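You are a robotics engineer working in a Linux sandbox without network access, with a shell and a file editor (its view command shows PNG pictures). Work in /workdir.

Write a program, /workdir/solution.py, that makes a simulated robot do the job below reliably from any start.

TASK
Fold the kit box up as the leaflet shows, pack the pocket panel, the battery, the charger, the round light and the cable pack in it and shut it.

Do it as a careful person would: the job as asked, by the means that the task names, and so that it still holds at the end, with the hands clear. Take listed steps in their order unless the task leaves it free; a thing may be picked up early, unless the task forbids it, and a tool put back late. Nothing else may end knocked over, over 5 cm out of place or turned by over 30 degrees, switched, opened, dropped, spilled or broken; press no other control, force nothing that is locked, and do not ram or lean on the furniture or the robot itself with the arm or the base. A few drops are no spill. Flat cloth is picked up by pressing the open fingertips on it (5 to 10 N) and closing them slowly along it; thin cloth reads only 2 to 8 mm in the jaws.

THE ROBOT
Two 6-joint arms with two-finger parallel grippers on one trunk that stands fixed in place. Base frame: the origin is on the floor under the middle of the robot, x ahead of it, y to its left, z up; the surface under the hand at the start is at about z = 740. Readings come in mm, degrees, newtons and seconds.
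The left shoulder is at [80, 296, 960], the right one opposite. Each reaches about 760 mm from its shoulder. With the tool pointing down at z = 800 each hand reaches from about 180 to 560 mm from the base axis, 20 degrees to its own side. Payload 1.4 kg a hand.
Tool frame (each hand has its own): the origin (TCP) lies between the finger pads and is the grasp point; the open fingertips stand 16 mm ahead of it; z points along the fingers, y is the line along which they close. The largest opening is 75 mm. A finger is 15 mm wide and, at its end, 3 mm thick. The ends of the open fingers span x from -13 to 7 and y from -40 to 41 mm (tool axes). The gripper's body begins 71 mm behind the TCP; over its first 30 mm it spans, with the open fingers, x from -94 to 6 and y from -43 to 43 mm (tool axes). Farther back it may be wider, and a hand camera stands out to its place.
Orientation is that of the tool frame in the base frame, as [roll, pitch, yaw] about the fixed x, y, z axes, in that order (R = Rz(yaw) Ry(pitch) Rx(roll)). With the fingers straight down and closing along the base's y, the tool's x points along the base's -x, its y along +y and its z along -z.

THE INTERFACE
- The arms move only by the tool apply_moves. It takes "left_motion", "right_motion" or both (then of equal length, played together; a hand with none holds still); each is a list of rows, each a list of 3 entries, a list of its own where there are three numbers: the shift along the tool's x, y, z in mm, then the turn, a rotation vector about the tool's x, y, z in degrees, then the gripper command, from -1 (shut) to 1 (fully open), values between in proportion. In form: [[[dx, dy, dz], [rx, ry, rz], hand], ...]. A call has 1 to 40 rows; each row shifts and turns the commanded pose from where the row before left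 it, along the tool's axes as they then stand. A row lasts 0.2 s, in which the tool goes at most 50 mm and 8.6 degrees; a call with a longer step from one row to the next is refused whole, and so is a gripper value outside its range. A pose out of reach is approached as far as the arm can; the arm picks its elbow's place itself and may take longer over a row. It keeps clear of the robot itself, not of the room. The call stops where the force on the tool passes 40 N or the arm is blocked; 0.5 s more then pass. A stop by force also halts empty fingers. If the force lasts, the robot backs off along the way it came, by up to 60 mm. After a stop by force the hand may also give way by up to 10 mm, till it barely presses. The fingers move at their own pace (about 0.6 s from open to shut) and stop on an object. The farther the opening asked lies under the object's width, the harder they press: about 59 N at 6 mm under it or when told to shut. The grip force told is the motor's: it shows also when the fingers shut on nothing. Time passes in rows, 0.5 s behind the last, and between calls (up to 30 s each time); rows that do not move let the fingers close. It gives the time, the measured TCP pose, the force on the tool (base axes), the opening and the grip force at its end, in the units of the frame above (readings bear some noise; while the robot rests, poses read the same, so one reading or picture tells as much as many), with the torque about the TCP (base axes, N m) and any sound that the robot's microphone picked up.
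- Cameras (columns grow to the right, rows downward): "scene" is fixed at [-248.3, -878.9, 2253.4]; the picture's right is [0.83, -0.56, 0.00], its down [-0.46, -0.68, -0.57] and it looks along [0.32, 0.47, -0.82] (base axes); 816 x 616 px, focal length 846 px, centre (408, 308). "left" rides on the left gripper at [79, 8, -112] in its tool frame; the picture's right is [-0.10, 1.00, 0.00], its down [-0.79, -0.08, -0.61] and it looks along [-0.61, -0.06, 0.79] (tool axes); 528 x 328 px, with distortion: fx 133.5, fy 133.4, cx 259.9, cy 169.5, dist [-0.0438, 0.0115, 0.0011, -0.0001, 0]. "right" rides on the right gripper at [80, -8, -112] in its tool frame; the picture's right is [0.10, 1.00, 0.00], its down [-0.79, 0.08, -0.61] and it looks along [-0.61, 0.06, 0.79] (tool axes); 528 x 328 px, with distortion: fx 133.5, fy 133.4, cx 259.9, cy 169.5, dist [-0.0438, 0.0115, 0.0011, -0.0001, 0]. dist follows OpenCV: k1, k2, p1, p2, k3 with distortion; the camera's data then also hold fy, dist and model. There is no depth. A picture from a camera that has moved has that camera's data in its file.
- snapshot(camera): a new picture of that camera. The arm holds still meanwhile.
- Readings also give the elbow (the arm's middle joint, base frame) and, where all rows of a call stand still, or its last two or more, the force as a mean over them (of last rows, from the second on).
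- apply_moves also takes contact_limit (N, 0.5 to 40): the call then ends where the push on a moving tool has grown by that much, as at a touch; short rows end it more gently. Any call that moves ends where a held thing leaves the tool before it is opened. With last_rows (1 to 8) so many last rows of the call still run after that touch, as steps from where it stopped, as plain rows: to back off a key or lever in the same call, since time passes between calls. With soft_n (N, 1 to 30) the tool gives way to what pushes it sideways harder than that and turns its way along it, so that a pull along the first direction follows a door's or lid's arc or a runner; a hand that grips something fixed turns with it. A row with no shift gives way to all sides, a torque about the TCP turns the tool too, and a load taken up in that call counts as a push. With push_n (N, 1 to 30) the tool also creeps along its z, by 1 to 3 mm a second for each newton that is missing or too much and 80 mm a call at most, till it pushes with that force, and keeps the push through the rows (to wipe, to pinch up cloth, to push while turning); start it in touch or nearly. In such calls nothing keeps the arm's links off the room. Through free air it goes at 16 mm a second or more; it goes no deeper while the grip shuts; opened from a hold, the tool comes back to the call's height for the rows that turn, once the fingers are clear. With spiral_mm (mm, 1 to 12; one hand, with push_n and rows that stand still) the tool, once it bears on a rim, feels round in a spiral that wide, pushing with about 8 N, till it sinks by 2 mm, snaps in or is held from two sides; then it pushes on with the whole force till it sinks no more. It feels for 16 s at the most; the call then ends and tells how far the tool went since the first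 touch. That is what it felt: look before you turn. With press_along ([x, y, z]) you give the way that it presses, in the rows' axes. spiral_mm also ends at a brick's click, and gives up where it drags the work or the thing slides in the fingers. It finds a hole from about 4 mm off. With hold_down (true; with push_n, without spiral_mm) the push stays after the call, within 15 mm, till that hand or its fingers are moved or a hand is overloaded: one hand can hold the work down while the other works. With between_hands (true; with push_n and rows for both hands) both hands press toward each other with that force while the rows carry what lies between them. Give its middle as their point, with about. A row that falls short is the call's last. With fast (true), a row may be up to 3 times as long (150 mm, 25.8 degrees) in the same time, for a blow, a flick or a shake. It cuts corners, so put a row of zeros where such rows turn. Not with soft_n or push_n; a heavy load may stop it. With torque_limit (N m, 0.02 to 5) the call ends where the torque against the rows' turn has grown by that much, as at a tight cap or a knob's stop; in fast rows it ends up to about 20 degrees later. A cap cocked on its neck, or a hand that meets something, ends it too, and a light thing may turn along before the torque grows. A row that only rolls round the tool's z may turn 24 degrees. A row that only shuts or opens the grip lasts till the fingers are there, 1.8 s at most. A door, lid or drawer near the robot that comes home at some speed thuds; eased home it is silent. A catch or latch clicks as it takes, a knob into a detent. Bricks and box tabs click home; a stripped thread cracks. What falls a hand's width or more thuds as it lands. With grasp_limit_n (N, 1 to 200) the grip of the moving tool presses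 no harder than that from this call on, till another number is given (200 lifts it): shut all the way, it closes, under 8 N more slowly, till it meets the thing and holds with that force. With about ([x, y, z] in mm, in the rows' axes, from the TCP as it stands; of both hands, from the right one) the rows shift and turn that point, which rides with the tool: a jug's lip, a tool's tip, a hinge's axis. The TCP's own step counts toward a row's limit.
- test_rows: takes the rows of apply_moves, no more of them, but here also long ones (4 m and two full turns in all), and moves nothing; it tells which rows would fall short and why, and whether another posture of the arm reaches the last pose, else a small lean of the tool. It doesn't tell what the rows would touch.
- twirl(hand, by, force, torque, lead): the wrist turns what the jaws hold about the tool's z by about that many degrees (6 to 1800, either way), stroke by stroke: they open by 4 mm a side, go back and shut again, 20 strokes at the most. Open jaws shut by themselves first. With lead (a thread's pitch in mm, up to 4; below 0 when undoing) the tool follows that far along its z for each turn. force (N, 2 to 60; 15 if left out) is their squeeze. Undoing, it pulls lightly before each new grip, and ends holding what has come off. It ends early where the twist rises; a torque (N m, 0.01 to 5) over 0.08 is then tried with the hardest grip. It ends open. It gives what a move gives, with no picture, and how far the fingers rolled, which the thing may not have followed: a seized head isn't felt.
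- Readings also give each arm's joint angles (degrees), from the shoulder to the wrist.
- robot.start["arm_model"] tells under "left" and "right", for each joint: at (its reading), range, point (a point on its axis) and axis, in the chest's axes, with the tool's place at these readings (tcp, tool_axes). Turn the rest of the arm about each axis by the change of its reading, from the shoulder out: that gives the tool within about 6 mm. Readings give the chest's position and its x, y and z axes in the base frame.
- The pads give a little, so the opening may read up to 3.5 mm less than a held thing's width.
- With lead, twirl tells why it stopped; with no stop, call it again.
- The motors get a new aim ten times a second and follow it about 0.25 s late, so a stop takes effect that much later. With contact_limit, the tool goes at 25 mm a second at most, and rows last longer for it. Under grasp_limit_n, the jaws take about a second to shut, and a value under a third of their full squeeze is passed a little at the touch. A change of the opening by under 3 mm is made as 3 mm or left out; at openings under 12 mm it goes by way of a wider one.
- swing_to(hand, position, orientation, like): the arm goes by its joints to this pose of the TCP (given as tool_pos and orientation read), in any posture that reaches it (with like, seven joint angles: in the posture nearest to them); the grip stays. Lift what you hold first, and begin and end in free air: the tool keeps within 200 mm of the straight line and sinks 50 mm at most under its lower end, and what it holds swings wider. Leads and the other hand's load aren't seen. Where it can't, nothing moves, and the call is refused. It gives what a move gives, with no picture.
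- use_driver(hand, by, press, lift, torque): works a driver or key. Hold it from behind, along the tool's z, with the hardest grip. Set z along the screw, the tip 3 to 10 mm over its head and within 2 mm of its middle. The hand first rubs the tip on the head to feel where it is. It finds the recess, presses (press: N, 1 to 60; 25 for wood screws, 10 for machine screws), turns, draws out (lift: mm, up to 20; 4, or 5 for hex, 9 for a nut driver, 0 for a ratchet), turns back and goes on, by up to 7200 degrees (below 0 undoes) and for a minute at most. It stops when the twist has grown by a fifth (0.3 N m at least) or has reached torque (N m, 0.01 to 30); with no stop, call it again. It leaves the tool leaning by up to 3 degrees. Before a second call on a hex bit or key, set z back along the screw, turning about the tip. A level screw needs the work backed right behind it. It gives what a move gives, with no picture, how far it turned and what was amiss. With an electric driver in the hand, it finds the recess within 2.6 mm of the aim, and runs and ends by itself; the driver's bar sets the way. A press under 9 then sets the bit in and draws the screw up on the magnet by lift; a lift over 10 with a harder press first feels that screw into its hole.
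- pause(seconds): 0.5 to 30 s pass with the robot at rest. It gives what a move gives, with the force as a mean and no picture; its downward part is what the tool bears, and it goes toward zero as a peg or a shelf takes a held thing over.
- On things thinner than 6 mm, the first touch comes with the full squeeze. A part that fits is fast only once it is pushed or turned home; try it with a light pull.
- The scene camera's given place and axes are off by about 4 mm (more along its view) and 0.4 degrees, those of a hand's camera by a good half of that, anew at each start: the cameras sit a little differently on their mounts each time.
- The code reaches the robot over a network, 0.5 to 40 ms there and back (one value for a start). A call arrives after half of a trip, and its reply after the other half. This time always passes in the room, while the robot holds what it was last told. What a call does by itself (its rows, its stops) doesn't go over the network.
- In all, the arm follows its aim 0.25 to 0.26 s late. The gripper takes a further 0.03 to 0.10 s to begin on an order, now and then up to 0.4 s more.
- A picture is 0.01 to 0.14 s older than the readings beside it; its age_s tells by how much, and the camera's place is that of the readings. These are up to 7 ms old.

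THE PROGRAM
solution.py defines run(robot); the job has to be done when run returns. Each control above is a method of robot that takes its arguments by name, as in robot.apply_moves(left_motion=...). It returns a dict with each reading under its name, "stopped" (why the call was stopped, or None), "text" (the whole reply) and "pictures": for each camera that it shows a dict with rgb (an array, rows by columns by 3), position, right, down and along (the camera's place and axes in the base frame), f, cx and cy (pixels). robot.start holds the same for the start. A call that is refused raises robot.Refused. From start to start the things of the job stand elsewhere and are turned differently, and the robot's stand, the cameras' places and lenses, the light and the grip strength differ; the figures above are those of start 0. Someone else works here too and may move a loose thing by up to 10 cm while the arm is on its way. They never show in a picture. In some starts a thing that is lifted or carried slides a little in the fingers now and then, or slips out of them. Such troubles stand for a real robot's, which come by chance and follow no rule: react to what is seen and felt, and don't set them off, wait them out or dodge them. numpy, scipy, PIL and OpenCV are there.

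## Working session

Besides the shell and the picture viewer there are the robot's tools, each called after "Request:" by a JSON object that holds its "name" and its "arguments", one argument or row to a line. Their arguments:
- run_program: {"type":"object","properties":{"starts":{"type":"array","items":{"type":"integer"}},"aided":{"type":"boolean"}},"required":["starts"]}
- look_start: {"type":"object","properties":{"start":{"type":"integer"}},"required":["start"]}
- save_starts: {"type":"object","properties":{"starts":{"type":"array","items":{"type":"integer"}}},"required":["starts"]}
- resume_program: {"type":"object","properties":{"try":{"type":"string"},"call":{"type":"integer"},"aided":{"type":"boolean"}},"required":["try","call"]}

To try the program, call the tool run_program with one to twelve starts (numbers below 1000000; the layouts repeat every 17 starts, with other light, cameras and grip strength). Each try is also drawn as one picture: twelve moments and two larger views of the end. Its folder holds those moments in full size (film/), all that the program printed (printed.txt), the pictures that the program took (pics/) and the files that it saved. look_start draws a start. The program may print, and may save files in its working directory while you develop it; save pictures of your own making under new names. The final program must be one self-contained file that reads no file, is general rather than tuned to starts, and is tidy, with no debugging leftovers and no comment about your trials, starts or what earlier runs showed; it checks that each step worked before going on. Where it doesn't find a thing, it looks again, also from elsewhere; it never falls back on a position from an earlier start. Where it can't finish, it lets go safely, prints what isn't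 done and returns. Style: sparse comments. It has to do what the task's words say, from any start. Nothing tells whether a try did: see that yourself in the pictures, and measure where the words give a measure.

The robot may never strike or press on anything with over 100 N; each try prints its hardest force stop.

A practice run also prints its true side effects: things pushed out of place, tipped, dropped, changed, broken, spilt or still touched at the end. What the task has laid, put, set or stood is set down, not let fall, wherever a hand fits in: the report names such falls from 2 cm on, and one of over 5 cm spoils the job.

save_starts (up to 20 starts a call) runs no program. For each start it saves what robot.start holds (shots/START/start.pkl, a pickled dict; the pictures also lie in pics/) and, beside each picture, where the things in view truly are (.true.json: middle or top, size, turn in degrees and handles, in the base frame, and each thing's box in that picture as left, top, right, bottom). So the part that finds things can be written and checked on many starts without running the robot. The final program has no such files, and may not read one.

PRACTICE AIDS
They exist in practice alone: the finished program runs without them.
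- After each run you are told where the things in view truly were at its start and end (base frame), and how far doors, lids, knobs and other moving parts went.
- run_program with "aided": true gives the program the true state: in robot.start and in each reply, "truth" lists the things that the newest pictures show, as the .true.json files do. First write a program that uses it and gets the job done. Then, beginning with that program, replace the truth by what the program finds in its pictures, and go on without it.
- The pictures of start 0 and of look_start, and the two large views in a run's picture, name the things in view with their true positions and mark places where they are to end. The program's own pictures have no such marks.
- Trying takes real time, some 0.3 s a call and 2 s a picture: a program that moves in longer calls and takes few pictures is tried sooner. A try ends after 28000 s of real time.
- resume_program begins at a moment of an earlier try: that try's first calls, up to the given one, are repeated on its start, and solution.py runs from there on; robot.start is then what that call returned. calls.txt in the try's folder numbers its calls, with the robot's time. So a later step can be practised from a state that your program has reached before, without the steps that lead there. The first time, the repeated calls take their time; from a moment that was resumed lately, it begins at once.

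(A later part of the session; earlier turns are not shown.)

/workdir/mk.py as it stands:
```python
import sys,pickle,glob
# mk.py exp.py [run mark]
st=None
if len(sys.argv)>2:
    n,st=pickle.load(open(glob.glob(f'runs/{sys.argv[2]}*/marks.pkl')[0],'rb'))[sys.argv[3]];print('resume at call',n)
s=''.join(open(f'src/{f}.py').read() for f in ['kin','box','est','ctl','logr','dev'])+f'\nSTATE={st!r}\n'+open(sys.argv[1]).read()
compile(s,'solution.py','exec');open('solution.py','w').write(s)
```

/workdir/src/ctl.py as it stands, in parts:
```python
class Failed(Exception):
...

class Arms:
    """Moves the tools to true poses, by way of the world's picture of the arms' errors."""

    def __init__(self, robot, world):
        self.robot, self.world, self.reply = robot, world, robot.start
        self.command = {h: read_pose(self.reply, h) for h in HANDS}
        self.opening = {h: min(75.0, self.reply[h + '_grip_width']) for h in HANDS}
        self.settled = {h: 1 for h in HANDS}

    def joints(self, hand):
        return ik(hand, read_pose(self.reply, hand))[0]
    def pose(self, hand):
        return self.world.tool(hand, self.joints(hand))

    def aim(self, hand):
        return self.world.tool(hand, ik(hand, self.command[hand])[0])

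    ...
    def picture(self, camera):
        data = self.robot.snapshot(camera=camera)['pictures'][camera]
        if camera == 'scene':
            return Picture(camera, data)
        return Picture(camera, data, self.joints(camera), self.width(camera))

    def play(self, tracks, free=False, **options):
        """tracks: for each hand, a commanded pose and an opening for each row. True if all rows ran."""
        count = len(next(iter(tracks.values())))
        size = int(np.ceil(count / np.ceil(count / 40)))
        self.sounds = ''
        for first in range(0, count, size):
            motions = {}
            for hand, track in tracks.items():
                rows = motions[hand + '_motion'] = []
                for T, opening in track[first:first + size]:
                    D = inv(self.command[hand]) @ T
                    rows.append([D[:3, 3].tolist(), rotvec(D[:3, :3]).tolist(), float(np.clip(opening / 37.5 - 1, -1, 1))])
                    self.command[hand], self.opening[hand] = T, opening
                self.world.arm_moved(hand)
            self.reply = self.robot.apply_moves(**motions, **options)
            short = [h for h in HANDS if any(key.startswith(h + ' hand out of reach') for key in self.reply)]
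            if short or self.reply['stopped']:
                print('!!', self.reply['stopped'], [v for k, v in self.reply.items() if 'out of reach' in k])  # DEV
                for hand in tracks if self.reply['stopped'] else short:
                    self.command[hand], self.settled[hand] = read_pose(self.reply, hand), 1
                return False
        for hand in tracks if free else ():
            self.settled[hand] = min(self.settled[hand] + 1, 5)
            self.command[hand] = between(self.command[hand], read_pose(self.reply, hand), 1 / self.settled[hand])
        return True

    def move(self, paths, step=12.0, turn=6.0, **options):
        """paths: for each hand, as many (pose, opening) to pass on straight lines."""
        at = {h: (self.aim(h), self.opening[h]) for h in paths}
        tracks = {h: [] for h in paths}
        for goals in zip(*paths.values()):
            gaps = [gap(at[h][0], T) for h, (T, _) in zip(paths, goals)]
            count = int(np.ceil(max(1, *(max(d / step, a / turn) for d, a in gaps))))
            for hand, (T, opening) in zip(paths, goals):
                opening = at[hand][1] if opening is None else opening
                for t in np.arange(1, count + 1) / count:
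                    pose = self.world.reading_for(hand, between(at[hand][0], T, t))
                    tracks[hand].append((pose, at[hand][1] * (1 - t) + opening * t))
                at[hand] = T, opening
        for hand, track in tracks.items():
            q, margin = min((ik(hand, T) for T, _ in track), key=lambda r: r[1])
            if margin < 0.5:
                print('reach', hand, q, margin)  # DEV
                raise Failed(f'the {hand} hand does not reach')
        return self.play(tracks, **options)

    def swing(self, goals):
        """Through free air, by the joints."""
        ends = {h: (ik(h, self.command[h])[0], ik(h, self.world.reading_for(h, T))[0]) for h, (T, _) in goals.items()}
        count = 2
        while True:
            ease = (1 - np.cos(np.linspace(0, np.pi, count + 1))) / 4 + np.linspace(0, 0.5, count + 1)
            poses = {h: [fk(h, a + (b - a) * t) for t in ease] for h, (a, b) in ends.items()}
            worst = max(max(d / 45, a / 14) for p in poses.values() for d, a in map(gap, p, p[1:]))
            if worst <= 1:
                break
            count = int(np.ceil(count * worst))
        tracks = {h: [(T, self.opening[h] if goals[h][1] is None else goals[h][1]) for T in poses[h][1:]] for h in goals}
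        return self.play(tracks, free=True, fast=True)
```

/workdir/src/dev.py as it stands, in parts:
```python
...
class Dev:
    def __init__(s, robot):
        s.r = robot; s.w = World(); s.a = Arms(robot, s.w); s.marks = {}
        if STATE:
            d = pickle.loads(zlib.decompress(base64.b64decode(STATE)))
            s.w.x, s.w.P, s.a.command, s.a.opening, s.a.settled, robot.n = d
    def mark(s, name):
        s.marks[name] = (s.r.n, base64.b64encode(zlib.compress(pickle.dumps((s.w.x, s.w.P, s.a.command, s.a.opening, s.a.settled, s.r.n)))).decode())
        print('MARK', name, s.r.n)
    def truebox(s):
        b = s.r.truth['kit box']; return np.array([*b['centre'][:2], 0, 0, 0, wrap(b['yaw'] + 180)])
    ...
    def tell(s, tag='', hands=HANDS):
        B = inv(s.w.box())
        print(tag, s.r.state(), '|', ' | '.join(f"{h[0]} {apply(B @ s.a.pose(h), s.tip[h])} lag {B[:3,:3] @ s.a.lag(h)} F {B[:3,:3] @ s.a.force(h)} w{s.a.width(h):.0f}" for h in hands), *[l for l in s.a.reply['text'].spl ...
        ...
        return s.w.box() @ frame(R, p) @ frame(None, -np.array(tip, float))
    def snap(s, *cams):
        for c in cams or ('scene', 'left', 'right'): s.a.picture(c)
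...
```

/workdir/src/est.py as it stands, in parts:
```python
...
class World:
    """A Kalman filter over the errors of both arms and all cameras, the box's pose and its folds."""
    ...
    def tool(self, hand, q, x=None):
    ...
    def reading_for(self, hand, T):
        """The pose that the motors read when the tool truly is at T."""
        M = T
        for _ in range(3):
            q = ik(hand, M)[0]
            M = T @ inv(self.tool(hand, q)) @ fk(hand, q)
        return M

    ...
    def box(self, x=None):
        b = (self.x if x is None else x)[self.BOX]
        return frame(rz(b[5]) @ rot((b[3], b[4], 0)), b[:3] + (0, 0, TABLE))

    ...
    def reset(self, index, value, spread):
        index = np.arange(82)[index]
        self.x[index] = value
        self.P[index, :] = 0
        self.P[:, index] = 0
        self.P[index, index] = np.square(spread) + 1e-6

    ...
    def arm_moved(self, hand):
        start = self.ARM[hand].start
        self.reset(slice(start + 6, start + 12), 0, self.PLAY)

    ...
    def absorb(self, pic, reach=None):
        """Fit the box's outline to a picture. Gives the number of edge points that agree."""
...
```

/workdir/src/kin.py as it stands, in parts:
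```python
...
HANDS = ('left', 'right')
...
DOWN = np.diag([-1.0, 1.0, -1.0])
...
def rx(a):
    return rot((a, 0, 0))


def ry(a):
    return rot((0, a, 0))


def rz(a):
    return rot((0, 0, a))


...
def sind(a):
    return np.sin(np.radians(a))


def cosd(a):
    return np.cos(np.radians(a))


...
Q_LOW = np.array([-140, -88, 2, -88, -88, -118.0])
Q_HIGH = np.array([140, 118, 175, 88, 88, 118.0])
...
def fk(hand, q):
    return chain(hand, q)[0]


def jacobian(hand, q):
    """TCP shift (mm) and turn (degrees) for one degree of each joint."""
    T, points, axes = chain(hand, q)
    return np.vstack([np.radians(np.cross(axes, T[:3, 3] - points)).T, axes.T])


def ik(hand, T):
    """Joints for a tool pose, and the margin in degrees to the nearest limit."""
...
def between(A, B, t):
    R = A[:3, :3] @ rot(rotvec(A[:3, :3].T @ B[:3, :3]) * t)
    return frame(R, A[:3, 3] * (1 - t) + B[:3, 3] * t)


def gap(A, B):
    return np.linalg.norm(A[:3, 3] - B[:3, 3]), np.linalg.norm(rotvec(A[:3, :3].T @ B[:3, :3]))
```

```bash
cd /workdir; python3 - <<'E'
s=open('src/ctl.py').read()
a=s.index("    def move");b=s.index("    def swing")
s=s[:a]+'''    def command_for(self, hand, T, load):
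        """The command under which the tool stands at T and exerts this force and torque."""
        M = self.world.reading_for(hand, T)
        q, margin = ik(hand, M)
        q = q + jacobian(hand, q).T @ np.r_[np.degrees(load[:3]) / 1000, load[3:]] / np.radians(STIFFNESS)
        if min(margin, (q - Q_LOW).min(), (Q_HIGH - q).min()) < 0.5:
            print('reach', hand, q, margin, T[:3, 3])  # DEV
            raise Failed(f'the {hand} hand does not reach')
        return fk(hand, q)

    def move(self, paths, step=12.0, turn=5.0, **options):
        """paths: for each hand, as many stations to pass on straight lines."""
        at = {h: self.station[h] or Station(self.aim(h)) for h in paths}
        opening = {h: self.opening[h] for h in paths}
        tracks = {h: [] for h in paths}
        for goals in zip(*paths.values()):
            count = 1
            for hand, goal in zip(paths, goals):
                d, a = gap(at[hand].pose, goal.pose)
                count = max(count, *np.ceil([d / step, a / turn, np.linalg.norm(goal.load - at[hand].load) / 4]))
            for hand, goal in zip(paths, goals):
                wide = opening[hand] if goal.opening is None else goal.opening
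                for t in np.arange(1, count + 1) / count:
                    T, load = between(at[hand].pose, goal.pose, t), at[hand].load * (1 - t) + goal.load * t
                    tracks[hand].append((self.command_for(hand, T, load), opening[hand] * (1 - t) + wide * t))
                at[hand], opening[hand] = goal, wide
        done = self.play(tracks, **options)
        if done:
            self.station.update(at)
        return done

'''+s[b:]
s=s.replace('''class Arms:''','''STIFFNESS = np.array([240, 320, 240, 20, 16, 12.0])


class Station:
    """A pose of the tool, an opening, and a force to exert at a point of the tool."""

    def __init__(self, pose, opening=None, force=(0, 0, 0), point=(0, 0, 0)):
        self.pose, self.opening = pose, opening
        self.load = np.r_[force, np.cross(pose[:3, :3] @ point, force) / 1000]


class Arms:''')
s=s.replace("        self.settled = {h: 1 for h in HANDS}\n","        self.settled = {h: 1 for h in HANDS}\n        self.station = {h: None for h in HANDS}\n")
s=s.replace("                self.world.arm_moved(hand)\n","                self.world.arm_moved(hand)\n                self.station[hand] = None\n")
s=s.replace("            short = [h","            self.robot.log[-1][2]['cmd'] = dict(self.command)  # DEV\n            short = [h")
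open('src/ctl.py','w').write(s)
s=open('src/dev.py').read()
s=s.replace("    def snap","""    def S(s, p, R, o=None, F=(0, 0, 0), tip=(0, 0, 16)):
        return Station(s.T(p, R, tip), o, s.w.box()[:3, :3] @ F, tip)
    def sync(s): s.w.reset(World.BOX, s.truebox(), [.3, .3, 0, 0, 0, .3])
    def snap""")
s=s.replace("robot.n = d\n","robot.n = d[:6]\n            for h, v in (d[6] if len(d) > 6 else {}).items():\n                s.a.station[h] = Station(np.eye(4)); s.a.station[h].__dict__ = v\n").replace("s.a.settled, s.r.n))","s.a.settled, s.r.n, {h: v.__dict__ for h, v in s.a.station.items() if v}))")
open('src/dev.py','w').write(s)
E
cat > exp/e3.py <<'E'
def main(d):
    a=d.a
    tip=d.tip['left']=(0,-37.5,16)
    Y=40
    R=ry(-5)@rz(-90)@DOWN
    d.w.reset(World.BOX,d.truebox(),[1,1,0,0,0,.5]);print(d.w.absorb(a.picture('left')),d.w.x[World.BOX])
    def go(*ps,R=R,**k):
        a.move({'left':[d.S(p,R,75,F,tip) for p,F in ps],'right':[d.S((20,-20,4),rx(35)@rz(60)@DOWN,0,(-F[0]*.7,0,-20)) for p,F in ps]},**k)
    Z=(0,0,0)
    go(((-158,Y,6),Z),((-157,Y,0.5),Z),step=3);d.tell()
    P=lambda f,r: (-101.5-r*cosd(f)-1*sind(f),Y,1.5+r*sind(f)-1*cosd(f))
    N=lambda f,n: (n*cosd(f)+1.5*sind(f),0,-n*sind(f)+1.5*cosd(f))
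    go((P(0,53),(8,0,0)));d.tell('push')
    for f in (3,6,10,20,30,45):
        go((P(f,53),N(f,8)),step=3); d.tell(f,['left'])
    go((P(45,53),Z),(P(40,65),Z),((-165,Y,4),Z));d.tell('rel')
    R=ry(-30)@rz(-90)@DOWN
    go((P(15,45),Z),R=R,step=5);d.tell('under')
    last=20
    for f in (60,90,110,130,150):
        go(*[(P(g,42),Z) for g in range(last,f+1,10)],R=R,step=6); d.tell(f,['left'])
        last=max(10,f-70)
        go(*[(P(g,42),Z) for g in range(f-10,last-1,-10)],R=R,step=8); d.tell('  rel',[])
        if f==90: d.snap(); d.r.pause(seconds=20);d.tell('  20s',[])
    d.snap()
E
python3 mk.py exp/e3.py 007 pre
```

```text
resume at call 32
```

Request:
{"name": "resume_program", "arguments": {
  "try": "runs/007_start7",
  "call": 32,
  "aided": true
}}

```text
start 7: the program ran to its end; ended at 109 s after 28 calls; force stops 0; side effects: kb box is still touched; picture: runs/009_start7/film.png
truly, at the start (base frame, mm): kit box middle [473.0, 50.0, 741.0], turned 179.0 degrees; pocket panel middle [641.0, -398.0, 748.0], turned 122.0 degrees; kit box inside top [473.0, 48.0, 743.0], turned 179.0 degrees; battery middle [412.0, -359.0, 749.0], turned -60.0 degrees; charger middle [467.0, 505.0, 749.0], turned 126.0 degrees; round light middle [622.0, 303.0, 749.0], turned -10.0 degrees; cable pack middle [352.0, 330.0, 749.0], turned -107.0 degrees; kit box lid flap middle [466.0, -290.0, 741.0], turned to 0.0 degrees (shut 90.0, open 0.0); kit box right lid wing middle [350.0, -182.0, 741.0], turned to 0.0 degrees (shut 90.0, open 0.0); kit box lid middle [468.0, -181.0, 741.0], turned to 0.0 degrees (shut 90.0, open 0.0); kit box inner wall middle [477.0, 227.0, 741.0], turned to -0.0 degrees (shut 90.0, open 0.0); kit box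 right front ear middle [348.0, 170.0, 741.0], turned to -0.0 degrees (shut 90.0, open 0.0); kit box right back ear middle [343.0, -65.0, 741.0], turned to 0.0 degrees (shut 90.0, open 0.0)
truly, at the end (base frame, mm): kit box middle [475.0, 53.0, 741.0], turned 179.0 degrees; pocket panel middle [641.0, -398.0, 748.0], turned 122.0 degrees; kit box inside top [475.0, 52.0, 743.0], turned 179.0 degrees; battery middle [412.0, -359.0, 749.0], turned -60.0 degrees; charger middle [467.0, 505.0, 749.0], turned 126.0 degrees; round light middle [622.0, 303.0, 749.0], turned -10.0 degrees; cable pack middle [352.0, 330.0, 749.0], turned -107.0 degrees; kit box back wall middle [472.0, -65.0, 741.0], turned to 0.1 degrees (shut 90.0, open 0.0); kit box right side middle [347.0, 56.0, 742.0], turned to 0.0 degrees (shut 90.0, open 0.0); kit box right front ear middle [350.0, 174.0, 742.0], turned to -0.0 degrees (shut 90.0, open 0.0); kit box left side middle [603.0, 50.0, 742.0], turned to 0.1 degrees (shut 90.0, open 0.0); kit box front wall middle [478.0, 171.0, 741.0], turned to -0.0 degrees (shut 90.0, open 0.0); kit box left back ear middle [600.0, -67.0, 742.0], turned to 0.1 degrees (shut 90.0, open 0.0); kit box wall top middle [478.0, 201.0, 742.0], turned to -0.0 degrees (shut 90.0, open 0.0); kit box right back ear middle [344.0, -61.0, 742.0], turned to 0.1 degrees (shut 90.0, open 0.0); kit box inner wall middle [479.0, 231.0, 742.0], turned to -0.0 degrees (shut 90.0, open 0.0)
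truly, parts that move: kit box lid flap turns from 90 (shut) to 0 (open) degrees: 0 at the start, 0 to 0 on the way, 0 at the end; kit box right lid wing turns from 90 (shut) to 0 (open) degrees: 0 at the start, 0 to 0 on the way, 0 at the end; kit box lid turns from 90 (shut) to 0 (open) degrees: 0 at the start, 0 to 0 on the way, 0 at the end; kit box inner wall turns from 90 (shut) to 0 (open) degrees: -0 at the start, -0 to -0 on the way, -0 at the end; kit box right front ear turns from 90 (shut) to 0 (open) degrees: -0 at the start, -0 to -0 on the way, -0 at the end; kit box right back ear turns from 90 (shut) to 0 (open) degrees: 0 at the start, 0 to 0.1 on the way, 0.1 at the end; kit box back wall turns from 90 (shut) to 0 (open) degrees: 0 at the start, 0 to 0.1 on the way, 0.1 at the end; kit box wall top turns from 90 (shut) to 0 (open) degrees: -0 at the start, -0 to -0 on the way, -0 at the end
146 [475.   53.1  -0.   -0.   -0.   -1.1]
 #34 box 475 53 741 179 t0  | l [-157.3   41.     0.2] lag [-0.1  1.1 -0.3] F [-1.2  1.8  1.2] w75 | r [ 15.6 -21.5  -0.3] lag [ 8.5 23.1 25.7] F [-0.7 -1.5 19.9] w0
push #35 box 475 53 741 179 t0 rs=1.6 | l [-151.5   40.6    2.5] lag [-23.8   6.4  -3.9] F [-4.6 -0.8 -0.8] w75 | r [ 11.6 -21.8  -2. ] lag [25.2 22.9 25.5] F [ 3.4 -2.9 21.2] w0
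3 #36 box 475 53 741 179 t0 rs=3.3 | l [-151.4   40.4    4.5] lag [-24.    6.   -5.4] F [-6.5  0.7 -2.7] w75
6 #37 box 475 53 741 179 t0 rs=5.2 | l [-151.2   40.6    6.1] lag [-24.1   6.2  -6.2] F [-6.7  0.1 -2.3] w75
10 #38 box 475 53 741 179 t0 rs=8.6 | l [-150.9   40.5    9.4] lag [-24.1   6.3  -6.4] F [-6.6 -0.4 -2.9] w75
20 #39 box 475 53 741 179 t0  | l [-126.7   34.4   19.2] lag [-3.4 -0.1 -1.7] F [ 0.8 -1.  -1.9] w75
30 #40 box 475 53 741 179 t0  | l [-122.3   33.2   26.2] lag [-1.5 -1.5 -1.9] F [-0.9 -1.  -0.5] w75
45 #41 box 475 53 741 179 t0  | l [-116.8   35.6   37.4] lag [-0.7  0.5 -0.1] F [-0.2  0.4  0.1] w75
rel #42 box 475 53 741 179 t0  | l [-164.7   40.8    2.3] lag [ 0.2  0.8 -1.6] F [-0.1  0.4  0.4] w75 | r [ 15.1 -21.5  -1.1] lag [ 7.8 23.1 24.9] F [ 1.2 -1.6 21.6] w0
under #43 box 475 53 741 179 t0  | l [-146.1   40.    11.4] lag [-0.7  0.  -0.9] F [ 1.8 -1.4 -2.1] w75 | r [ 15.1 -21.5  -1. ] lag [ 7.9 23.1 25. ] F [ 0.2 -1.4 21.7] w0
60 #44 box 475 53 741 179 t0  | l [-123.6   40.3   36.6] lag [-0.3  0.4 -0.8] F [-0.3 -0.2 -0.4] w75
  rel #45 box 475 53 741 179 t0  | 
90 #46 box 475 53 741 179 t0  | l [-104.7   39.5   42.8] lag [-2.3 -0.3 -0.6] F [-1.5  1.4  1.3] w75
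  rel #47 box 475 53 741 179 t0  | 
  20s #51 box 475 53 741 179 t0  | 
110 #52 box 475 53 741 179 t0  | l [-89.   39.8  40.8] lag [-1.  -0.2 -0.5] F [-2.1  2.  -0.1] w75
  rel #53 box 475 53 741 179 t0  | 
130 #54 box 475 53 741 179 t0  | l [-75.5  39.7  33.4] lag [-0.3 -0.2 -0.9] F [-2.3  2.2  0.6] w75
  rel #55 box 475 53 741 179 t0  | 
150 #56 box 475 53 741 179 t0  | l [-65.9  40.7  23.2] lag [-0.4  0.5 -0. ] F [-0.6  0.3  1.2] w75
  rel #57 box 475 53 741 179 t0  | 
real 67 cpu 4
```

```bash
cd /workdir; cat > exp/e3.py <<'E'
def main(d):
    a=d.a
    tip=d.tip['left']=(0,-37.5,16)
    Y=40
    Rf=lambda t:ry(-t)@rz(-90)@DOWN
    d.w.reset(World.BOX,d.truebox(),[1,1,0,0,0,.5]);print(d.w.absorb(a.picture('left')),d.w.x[World.BOX])
    def go(*ps,**k):
        a.move({'left':[d.S(p,Rf(t),75,F,tip) for p,F,t in ps],'right':[d.S((20,-20,4),rx(35)@rz(60)@DOWN,0,(-F[0]*.5,0,-20)) for p,F,t in ps]},**k)
    Z=(0,0,0)
    go(((-158,Y,6),Z,8),((-156.5,Y,0.5),Z,8),step=3)
    P=lambda f,r: (-101.5-r*cosd(f)-1*sind(f),Y,1.5+r*sind(f)-1*cosd(f))
    go((P(0,53),(8,0,0),8));d.tell('push',['left'])
    go((P(4,53),(8,0,1.5),8));d.tell('lift',['left'])
    go((P(2,53),(5,0,0),8),(P(2,56),Z,8));d.tell('rel',['left'])
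    go(((-157,Y,3),Z,25),((-156,Y,1),Z,25),((-154.6,Y,1),(8,0,0),25));d.tell('push',['left'])
    for f,t in ((3,25),(6,35),(10,50),(20,50),(30,50)):
        go((P(f,50),(6 if f<20 else 3,0,2),t),step=3); d.tell(f,['left'])
    last=30
    for f in (45,60,90,110,130,150):
        go(*[(P(g,42),Z,40) for g in range(last,f+1,5)],step=6); d.tell(f,['left'])
        last=max(10,f-70)
        go(*[(P(g,42),Z,40) for g in range(f-10,last-1,-10)],step=8); d.tell('  rel',[])
        if f==90: d.snap('scene'); d.r.pause(seconds=10);d.tell('  10s',[])
E
python3 mk.py exp/e3.py 007 pre
```

```text
resume at call 32
```

Request:
{"name": "resume_program", "arguments": {
  "try": "runs/007_start7",
  "call": 32,
  "aided": true
}}

```text
start 7: the program ran to its end; ended at 101 s after 25 calls; force stops 0; side effects: kb box is still touched; picture: runs/010_start7/film.png
truly, at the start (base frame, mm): kit box middle [473.0, 50.0, 741.0], turned 179.0 degrees; pocket panel middle [641.0, -398.0, 748.0], turned 122.0 degrees; kit box inside top [473.0, 48.0, 743.0], turned 179.0 degrees; battery middle [412.0, -359.0, 749.0], turned -60.0 degrees; charger middle [467.0, 505.0, 749.0], turned 126.0 degrees; round light middle [622.0, 303.0, 749.0], turned -10.0 degrees; cable pack middle [352.0, 330.0, 749.0], turned -107.0 degrees; kit box lid flap middle [466.0, -290.0, 741.0], turned to 0.0 degrees (shut 90.0, open 0.0); kit box right lid wing middle [350.0, -182.0, 741.0], turned to 0.0 degrees (shut 90.0, open 0.0); kit box lid middle [468.0, -181.0, 741.0], turned to 0.0 degrees (shut 90.0, open 0.0); kit box inner wall middle [477.0, 227.0, 741.0], turned to -0.0 degrees (shut 90.0, open 0.0); kit box right front ear middle [348.0, 170.0, 741.0], turned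 to -0.0 degrees (shut 90.0, open 0.0); kit box right back ear middle [343.0, -65.0, 741.0], turned to 0.0 degrees (shut 90.0, open 0.0)
truly, at the end (base frame, mm): kit box middle [475.0, 53.0, 741.0], turned 179.0 degrees; pocket panel middle [641.0, -398.0, 748.0], turned 122.0 degrees; kit box inside top [475.0, 52.0, 743.0], turned 179.0 degrees; battery middle [412.0, -359.0, 749.0], turned -60.0 degrees; charger middle [467.0, 505.0, 749.0], turned 126.0 degrees; round light middle [622.0, 303.0, 749.0], turned -10.0 degrees; cable pack middle [352.0, 330.0, 749.0], turned -107.0 degrees; kit box back wall middle [472.0, -65.0, 741.0], turned to 0.1 degrees (shut 90.0, open 0.0); kit box right side middle [347.0, 56.0, 742.0], turned to 0.7 degrees (shut 90.0, open 0.0); kit box left side middle [603.0, 50.0, 742.0], turned to 0.1 degrees (shut 90.0, open 0.0); kit box right front ear middle [350.0, 174.0, 742.0], turned to -0.0 degrees (shut 90.0, open 0.0); kit box front wall middle [478.0, 171.0, 741.0], turned to -0.0 degrees (shut 90.0, open 0.0); kit box left back ear middle [600.0, -67.0, 742.0], turned to 0.1 degrees (shut 90.0, open 0.0); kit box wall top middle [478.0, 201.0, 742.0], turned to -0.0 degrees (shut 90.0, open 0.0); kit box right back ear middle [344.0, -61.0, 742.0], turned to 0.1 degrees (shut 90.0, open 0.0); kit box inner wall middle [479.0, 231.0, 742.0], turned to -0.0 degrees (shut 90.0, open 0.0)
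truly, parts that move: kit box lid flap turns from 90 (shut) to 0 (open) degrees: 0 at the start, 0 to 0 on the way, 0 at the end; kit box right lid wing turns from 90 (shut) to 0 (open) degrees: 0 at the start, 0 to 0 on the way, 0 at the end; kit box lid turns from 90 (shut) to 0 (open) degrees: 0 at the start, 0 to 0 on the way, 0 at the end; kit box inner wall turns from 90 (shut) to 0 (open) degrees: -0 at the start, -0 to -0 on the way, -0 at the end; kit box right front ear turns from 90 (shut) to 0 (open) degrees: -0 at the start, -0 to -0 on the way, -0 at the end; kit box right back ear turns from 90 (shut) to 0 (open) degrees: 0 at the start, 0 to 0.1 on the way, 0.1 at the end; kit box back wall turns from 90 (shut) to 0 (open) degrees: 0 at the start, 0 to 0.1 on the way, 0.1 at the end; kit box wall top turns from 90 (shut) to 0 (open) degrees: -0 at the start, -0 to -0 on the way, -0 at the end
146 [475.   53.1  -0.   -0.   -0.   -1.1]
push #35 box 475 53 741 179 t0 rs=0.6 | l [-151.5   40.6    2.3] lag [-23.2   6.6  -5.2] F [-8.8  0.2  0.3] w75
lift #36 box 475 53 741 179 t0 rs=3.7 | l [-151.2   40.4    5.6] lag [-23.3   6.1  -6.3] F [-5.3 -0.4 -2.2] w75
rel #37 box 475 53 741 179 t0 rs=1.4 | l [-157.3   40.6    1.6] lag [ 0.2  0.6 -0.9] F [ 1.5 -0.7  0.2] w75
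push #38 box 475 53 741 179 t0 rs=1.2 | l [-152.6   41.1    2.8] lag [-18.8   6.4  -9.4] F [-4.5 -1.   1.4] w75
3 #39 box 475 53 741 179 t0 rs=3.0 | l [-152.4   41.2    4.2] lag [-17.9   5.3  -9.3] F [-7.5  0.7 -0.1] w75
6 #40 box 475 53 741 179 t0 rs=0.7 | l [-146.1   39.6    9.4] lag [-9.6  3.2 -7.1] F [ 0.2 -1.2 -2.1] w75
10 #41 box 475 53 741 179 t0 rs=0.7 | l [-140.5   38.2   18.8] lag [-0.7  0.8 -0.6] F [-0.6 -0.   2.1] w75
20 #42 box 475 53 741 179 t0 rs=0.7 | l [-142.1   38.6   23.9] lag [-0.3 -0.  -0.2] F [ 0.2 -1.1 -1.5] w75
30 #43 box 475 53 741 179 t0 rs=0.7 | l [-138.8   38.6   31.2] lag [-0.6  0.  -0.9] F [ 0.4  0.  -0.6] w75
45 #44 box 475 53 741 179 t0 rs=0.7 | l [-131.8   40.1   30. ] lag [ 0.1  0.1 -0.5] F [-1.   0.6 -1.4] w75
  rel #45 box 475 53 741 179 t0 rs=0.7 | 
60 #46 box 475 53 741 179 t0 rs=0.7 | l [-124.5   40.9   36.5] lag [-1.2  0.9 -0.9] F [-0.7 -1.2 -1.3] w75
  rel #47 box 475 53 741 179 t0 rs=0.7 | 
90 #48 box 475 53 741 179 t0 rs=0.7 | l [-102.6   39.2   43.2] lag [-0.2 -0.7 -0.2] F [-1.4  1.6  1.1] w75
  rel #49 box 475 53 741 179 t0 rs=0.7 | 
  10s #51 box 475 53 741 179 t0 rs=0.7 | 
110 #52 box 475 53 741 179 t0 rs=0.7 | l [-87.9  40.4  40.5] lag [ 0.2  0.4 -0.8] F [-1.1  0.8  1. ] w75
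  rel #53 box 475 53 741 179 t0 rs=0.7 | 
130 #54 box 475 53 741 179 t0 rs=0.7 | l [-75.5  40.6  34.7] lag [-0.2  0.6  0.3] F [-2.   1.   0.5] w75
  rel #55 box 475 53 741 179 t0 rs=0.7 | 
150 #56 box 475 53 741 179 t0 rs=0.7 | l [-65.6  40.5  24.3] lag [0.  0.6 0.9] F [-1.8  0.9  1.5] w75
  rel #57 box 475 53 741 179 t0 rs=0.7 | 
real 51 cpu 4
```

```bash
cd /workdir && ls && cat mk.py && cat src/kin.py src/box.py
```

```text
exp
mk.py
mont.py
pics
runs
shots
solution.py
src
start0
tmp
import sys,pickle,glob
# mk.py exp.py [run mark]
st=None
if len(sys.argv)>2:
    n,st=pickle.load(open(glob.glob(f'runs/{sys.argv[2]}*/marks.pkl')[0],'rb'))[sys.argv[3]];print('resume at call',n)
s=''.join(open(f'src/{f}.py').read() for f in ['kin','box','est','ctl','logr','dev'])+f'\nSTATE={st!r}\n'+open(sys.argv[1]).read()
compile(s,'solution.py','exec');open('solution.py','w').write(s)
import numpy as np
import cv2
from scipy.spatial.transform import Rotation

HANDS = ('left', 'right')
SIDE = {'left': 1, 'right': -1}
TABLE = 740.0
DOWN = np.diag([-1.0, 1.0, -1.0])
EX, EY, EZ = np.eye(3)


def rot(v):
    return cv2.Rodrigues(np.radians(np.asarray(v, float)))[0]


def rotvec(R):
    return Rotation.from_matrix(R).as_rotvec(degrees=True)


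def rx(a):
    return rot((a, 0, 0))


def ry(a):
    return rot((0, a, 0))


def rz(a):
    return rot((0, 0, a))


def frame(R=None, p=(0, 0, 0)):
    T = np.eye(4)
    if R is not None:
        T[:3, :3] = R
    T[:3, 3] = p
    return T


def inv(T):
    return frame(T[:3, :3].T, -T[:3, :3].T @ T[:3, 3])


def apply(T, p):
    return np.asarray(p, float) @ T[:3, :3].T + T[:3, 3]


def unit(v):
    return np.asarray(v, float) / np.linalg.norm(v)


def wrap(a):
    return (a + 180) % 360 - 180


def sind(a):
    return np.sin(np.radians(a))


def cosd(a):
    return np.cos(np.radians(a))


def atan2d(y, x):
    return np.degrees(np.arctan2(y, x))


# Joints: base yaw, shoulder, elbow, wrist pitch, wrist yaw, roll; the same signs for both arms.
Q_LOW = np.array([-140, -88, 2, -88, -88, -118.0])
Q_HIGH = np.array([140, 118, 175, 88, 88, 118.0])
WRIST_TO_TCP = np.array([44, 0, 166.3])


def joints_of(reply, hand):
    q, s = reply[hand + '_joint angles'], SIDE[hand]
    return np.array([-s * q[0], q[1], q[3], q[4], s * (q[5] - 90), s * q[6]])


def chain(hand, q):
    """Tool pose, and a point and an axis for each joint."""
    R1 = rz(q[0])
    p1 = np.array([60, 300 * SIDE[hand], 960.0])
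    p2 = p1 + R1[:, 0] * 20
    p3 = p2 + R1 @ ry(q[1])[:, 2] * 264
    p4 = p3 + R1 @ ry(q[1] + q[2] - 90) @ (245, 0, 60)
    R4 = R1 @ ry(q[1] + q[2] + q[3] - 180)
    p5 = p4 - R4[:, 2] * 74
    R5 = R4 @ rx(q[4])
    R = R5 @ rz(q[5]) @ DOWN
    points = np.array([p1, p2, p3, p4, p5, p5])
    axes = np.array([EZ, R1[:, 1], R1[:, 1], R1[:, 1], R4[:, 0], R5[:, 2]])
    return frame(R, p5 + R @ WRIST_TO_TCP), points, axes


def fk(hand, q):
    return chain(hand, q)[0]


def jacobian(hand, q):
    """TCP shift (mm) and turn (degrees) for one degree of each joint."""
    T, points, axes = chain(hand, q)
    return np.vstack([np.radians(np.cross(axes, T[:3, 3] - points)).T, axes.T])


def ik(hand, T):
    """Joints for a tool pose, and the margin in degrees to the nearest limit."""
    w = T[:3, 3] - T[:3, :3] @ WRIST_TO_TCP - (60, 300 * SIDE[hand], 960)
    yaw = atan2d(w[1], w[0])
    M = rz(-yaw) @ T[:3, :3] @ DOWN
    pitch = atan2d(M[0, 2], M[2, 2])
    side = -np.degrees(np.arcsin(np.clip(M[1, 2], -1, 1)))
    roll = atan2d(M[1, 0], M[1, 1])
    r = np.hypot(w[0], w[1]) - 20 + 74 * sind(pitch)
    z = w[2] + 74 * cosd(pitch)
    d, a, b = np.hypot(r, z), 264.0, np.hypot(245, 60)
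    bend = np.degrees(np.arccos(np.clip((d * d - a * a - b * b) / (2 * a * b), -1, 1)))
    shoulder = atan2d(r, z) - atan2d(b * sind(bend), a + b * cosd(bend))
    elbow = bend + atan2d(60, 245)
    q = np.array([yaw, shoulder, elbow, pitch + 180 - shoulder - elbow, side, roll])
    margin = min((q - Q_LOW).min(), (Q_HIGH - q).min(), (a + b - d - 4) / 3)
    return q, margin


def read_pose(reply, hand):
    R = Rotation.from_euler('xyz', reply[hand + '_orientation'], degrees=True).as_matrix()
    return frame(R, reply[hand + '_tool_pos'])


def between(A, B, t):
    R = A[:3, :3] @ rot(rotvec(A[:3, :3].T @ B[:3, :3]) * t)
    return frame(R, A[:3, 3] * (1 - t) + B[:3, 3] * t)


def gap(A, B):
    return np.linalg.norm(A[:3, 3] - B[:3, 3]), np.linalg.norm(rotvec(A[:3, :3].T @ B[:3, :3]))


# The blank, in its own frame: x across, y toward the front wall, z up from the table.
CARD = 3.0


def both_halves(half):
    return half + [(-x, y) for x, y in half[::-1]]


def blank_panels():
    """name: (parent, point on the crease, axis of folding, outline)."""
    panels = {
        'base': (None, None, None, both_halves([(101.5, -91.5), (101.5, 91.5)])),
        'front': ('base', (0, 91.5), EX, both_halves([(102.8, 91.5), (102.8, 144.5)])),
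        'top': ('front', (0, 144.5), EX, both_halves([(99, 144.5), (98.8, 151.5)])),
        'inner': ('top', (0, 151.5), EX, both_halves(
            [(98.8, 151.5), (96.2, 203), (73.5, 203), (73, 206), (40, 206), (39.5, 203)])),
        'back': ('base', (0, -91.5), -EX, both_halves([(101.5, -144.5), (101.5, -91.5)])),
        'lid': ('back', (0, -144.5), -EX, both_halves([(97, -317.7), (97, -144.5)])),
        'flap': ('lid', (0, -317.7), -EX, both_halves([(80.4, -363.2), (92.8, -317.7)])),
    }
    for s, tag in ((1, '+'), (-1, '-')):
        def put(name, parent, point, axis, outline):
            panels[name + tag] = (parent, (s * point[0], point[1]), axis, [(s * x, y) for x, y in outline])
        put('side', 'base', (101.5, 0), -s * EY, [(101.5, -88.3), (154.6, -88.3), (154.6, 88.3), (101.5, 88.3)])
        for e, name in ((1, 'fear'), (-1, 'bear')):
            ear = [(105.5, 88.3), (152.8, 88.3), (152.8, 129), (142.7, 148.5), (105.5, 148.5)]
            put(name, 'side' + tag, (128, e * 88.3), e * EX, [(x, e * y) for x, y in ear])
        put('wing', 'lid', (97, -230), -s * EY, [(97, -311.5), (142.4, -294.4), (142.4, -201), (130, -176.3),
                                                 (113.8, -157.6), (97, -151)])
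    for name, (parent, point, axis, outline) in panels.items():
        outline = np.array(outline, float)
        if cv2.contourArea(outline.astype('f4'), True) < 0:
            outline = outline[::-1]
        panels[name] = (parent, point and np.array([*point, CARD / 2]), axis, outline)
    return panels


PANELS = blank_panels()
NAMES = list(PANELS)
CREASES = NAMES[1:]


def panel_poses(angles):
    poses = {'base': np.eye(4)}
    for name, angle in zip(CREASES, angles):
        parent, point, axis, _ = PANELS[name]
        R = rot(axis * angle)
        poses[name] = poses[parent] @ frame(R, point - R @ point)
    return poses


def outline_samples(step=4.0):
    points, normals, owner = [], [], []
    for k, name in enumerate(NAMES):
        outline = PANELS[name][3]
        for a, b in zip(outline, np.roll(outline, -1, 0)):
            length = np.linalg.norm(b - a)
            d = (b - a) / length
            if length > 12:
                for t in np.linspace(4, length - 4, int((length - 8) / step) + 1):
                    points.append([*(a + d * t), 0])
                    normals.append([d[1], -d[0], 0])
                    owner.append(k)
    return np.array(points), np.array(normals), np.array(owner)


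EDGE_POINTS, EDGE_NORMALS, EDGE_OWNER = outline_samples()


def inside(outline, p):
    a, b = outline, np.roll(outline, -1, 0)
    x, y = p[:, :1], p[:, 1:2]
    crossing = (a[:, 1] > y) != (b[:, 1] > y)
    at = a[:, 0] + (y - a[:, 1]) * (b[:, 0] - a[:, 0]) / (b[:, 1] - a[:, 1] + 1e-9)
    return (crossing & (x < at)).sum(1) % 2 == 1


def cast(poses, rays):
    """For rays from the origin of the poses' frame: the first panel that each meets (-1: none), and how far."""
    which, far = np.full(len(rays), -1), np.full(len(rays), np.inf)
    for k, T in enumerate(poses):
        origin, d = inv(T)[:3, 3], rays @ T[:3, :3]
        for z in (0, CARD):
            t = (z - origin[2]) / (d[:, 2] + 1e-12)
            hit = (t > 0) & (t < far)
            hit[hit] = inside(PANELS[NAMES[k]][3], origin + d[hit] * t[hit, None])
            which[hit], far[hit] = k, t[hit]
    return which, far
```

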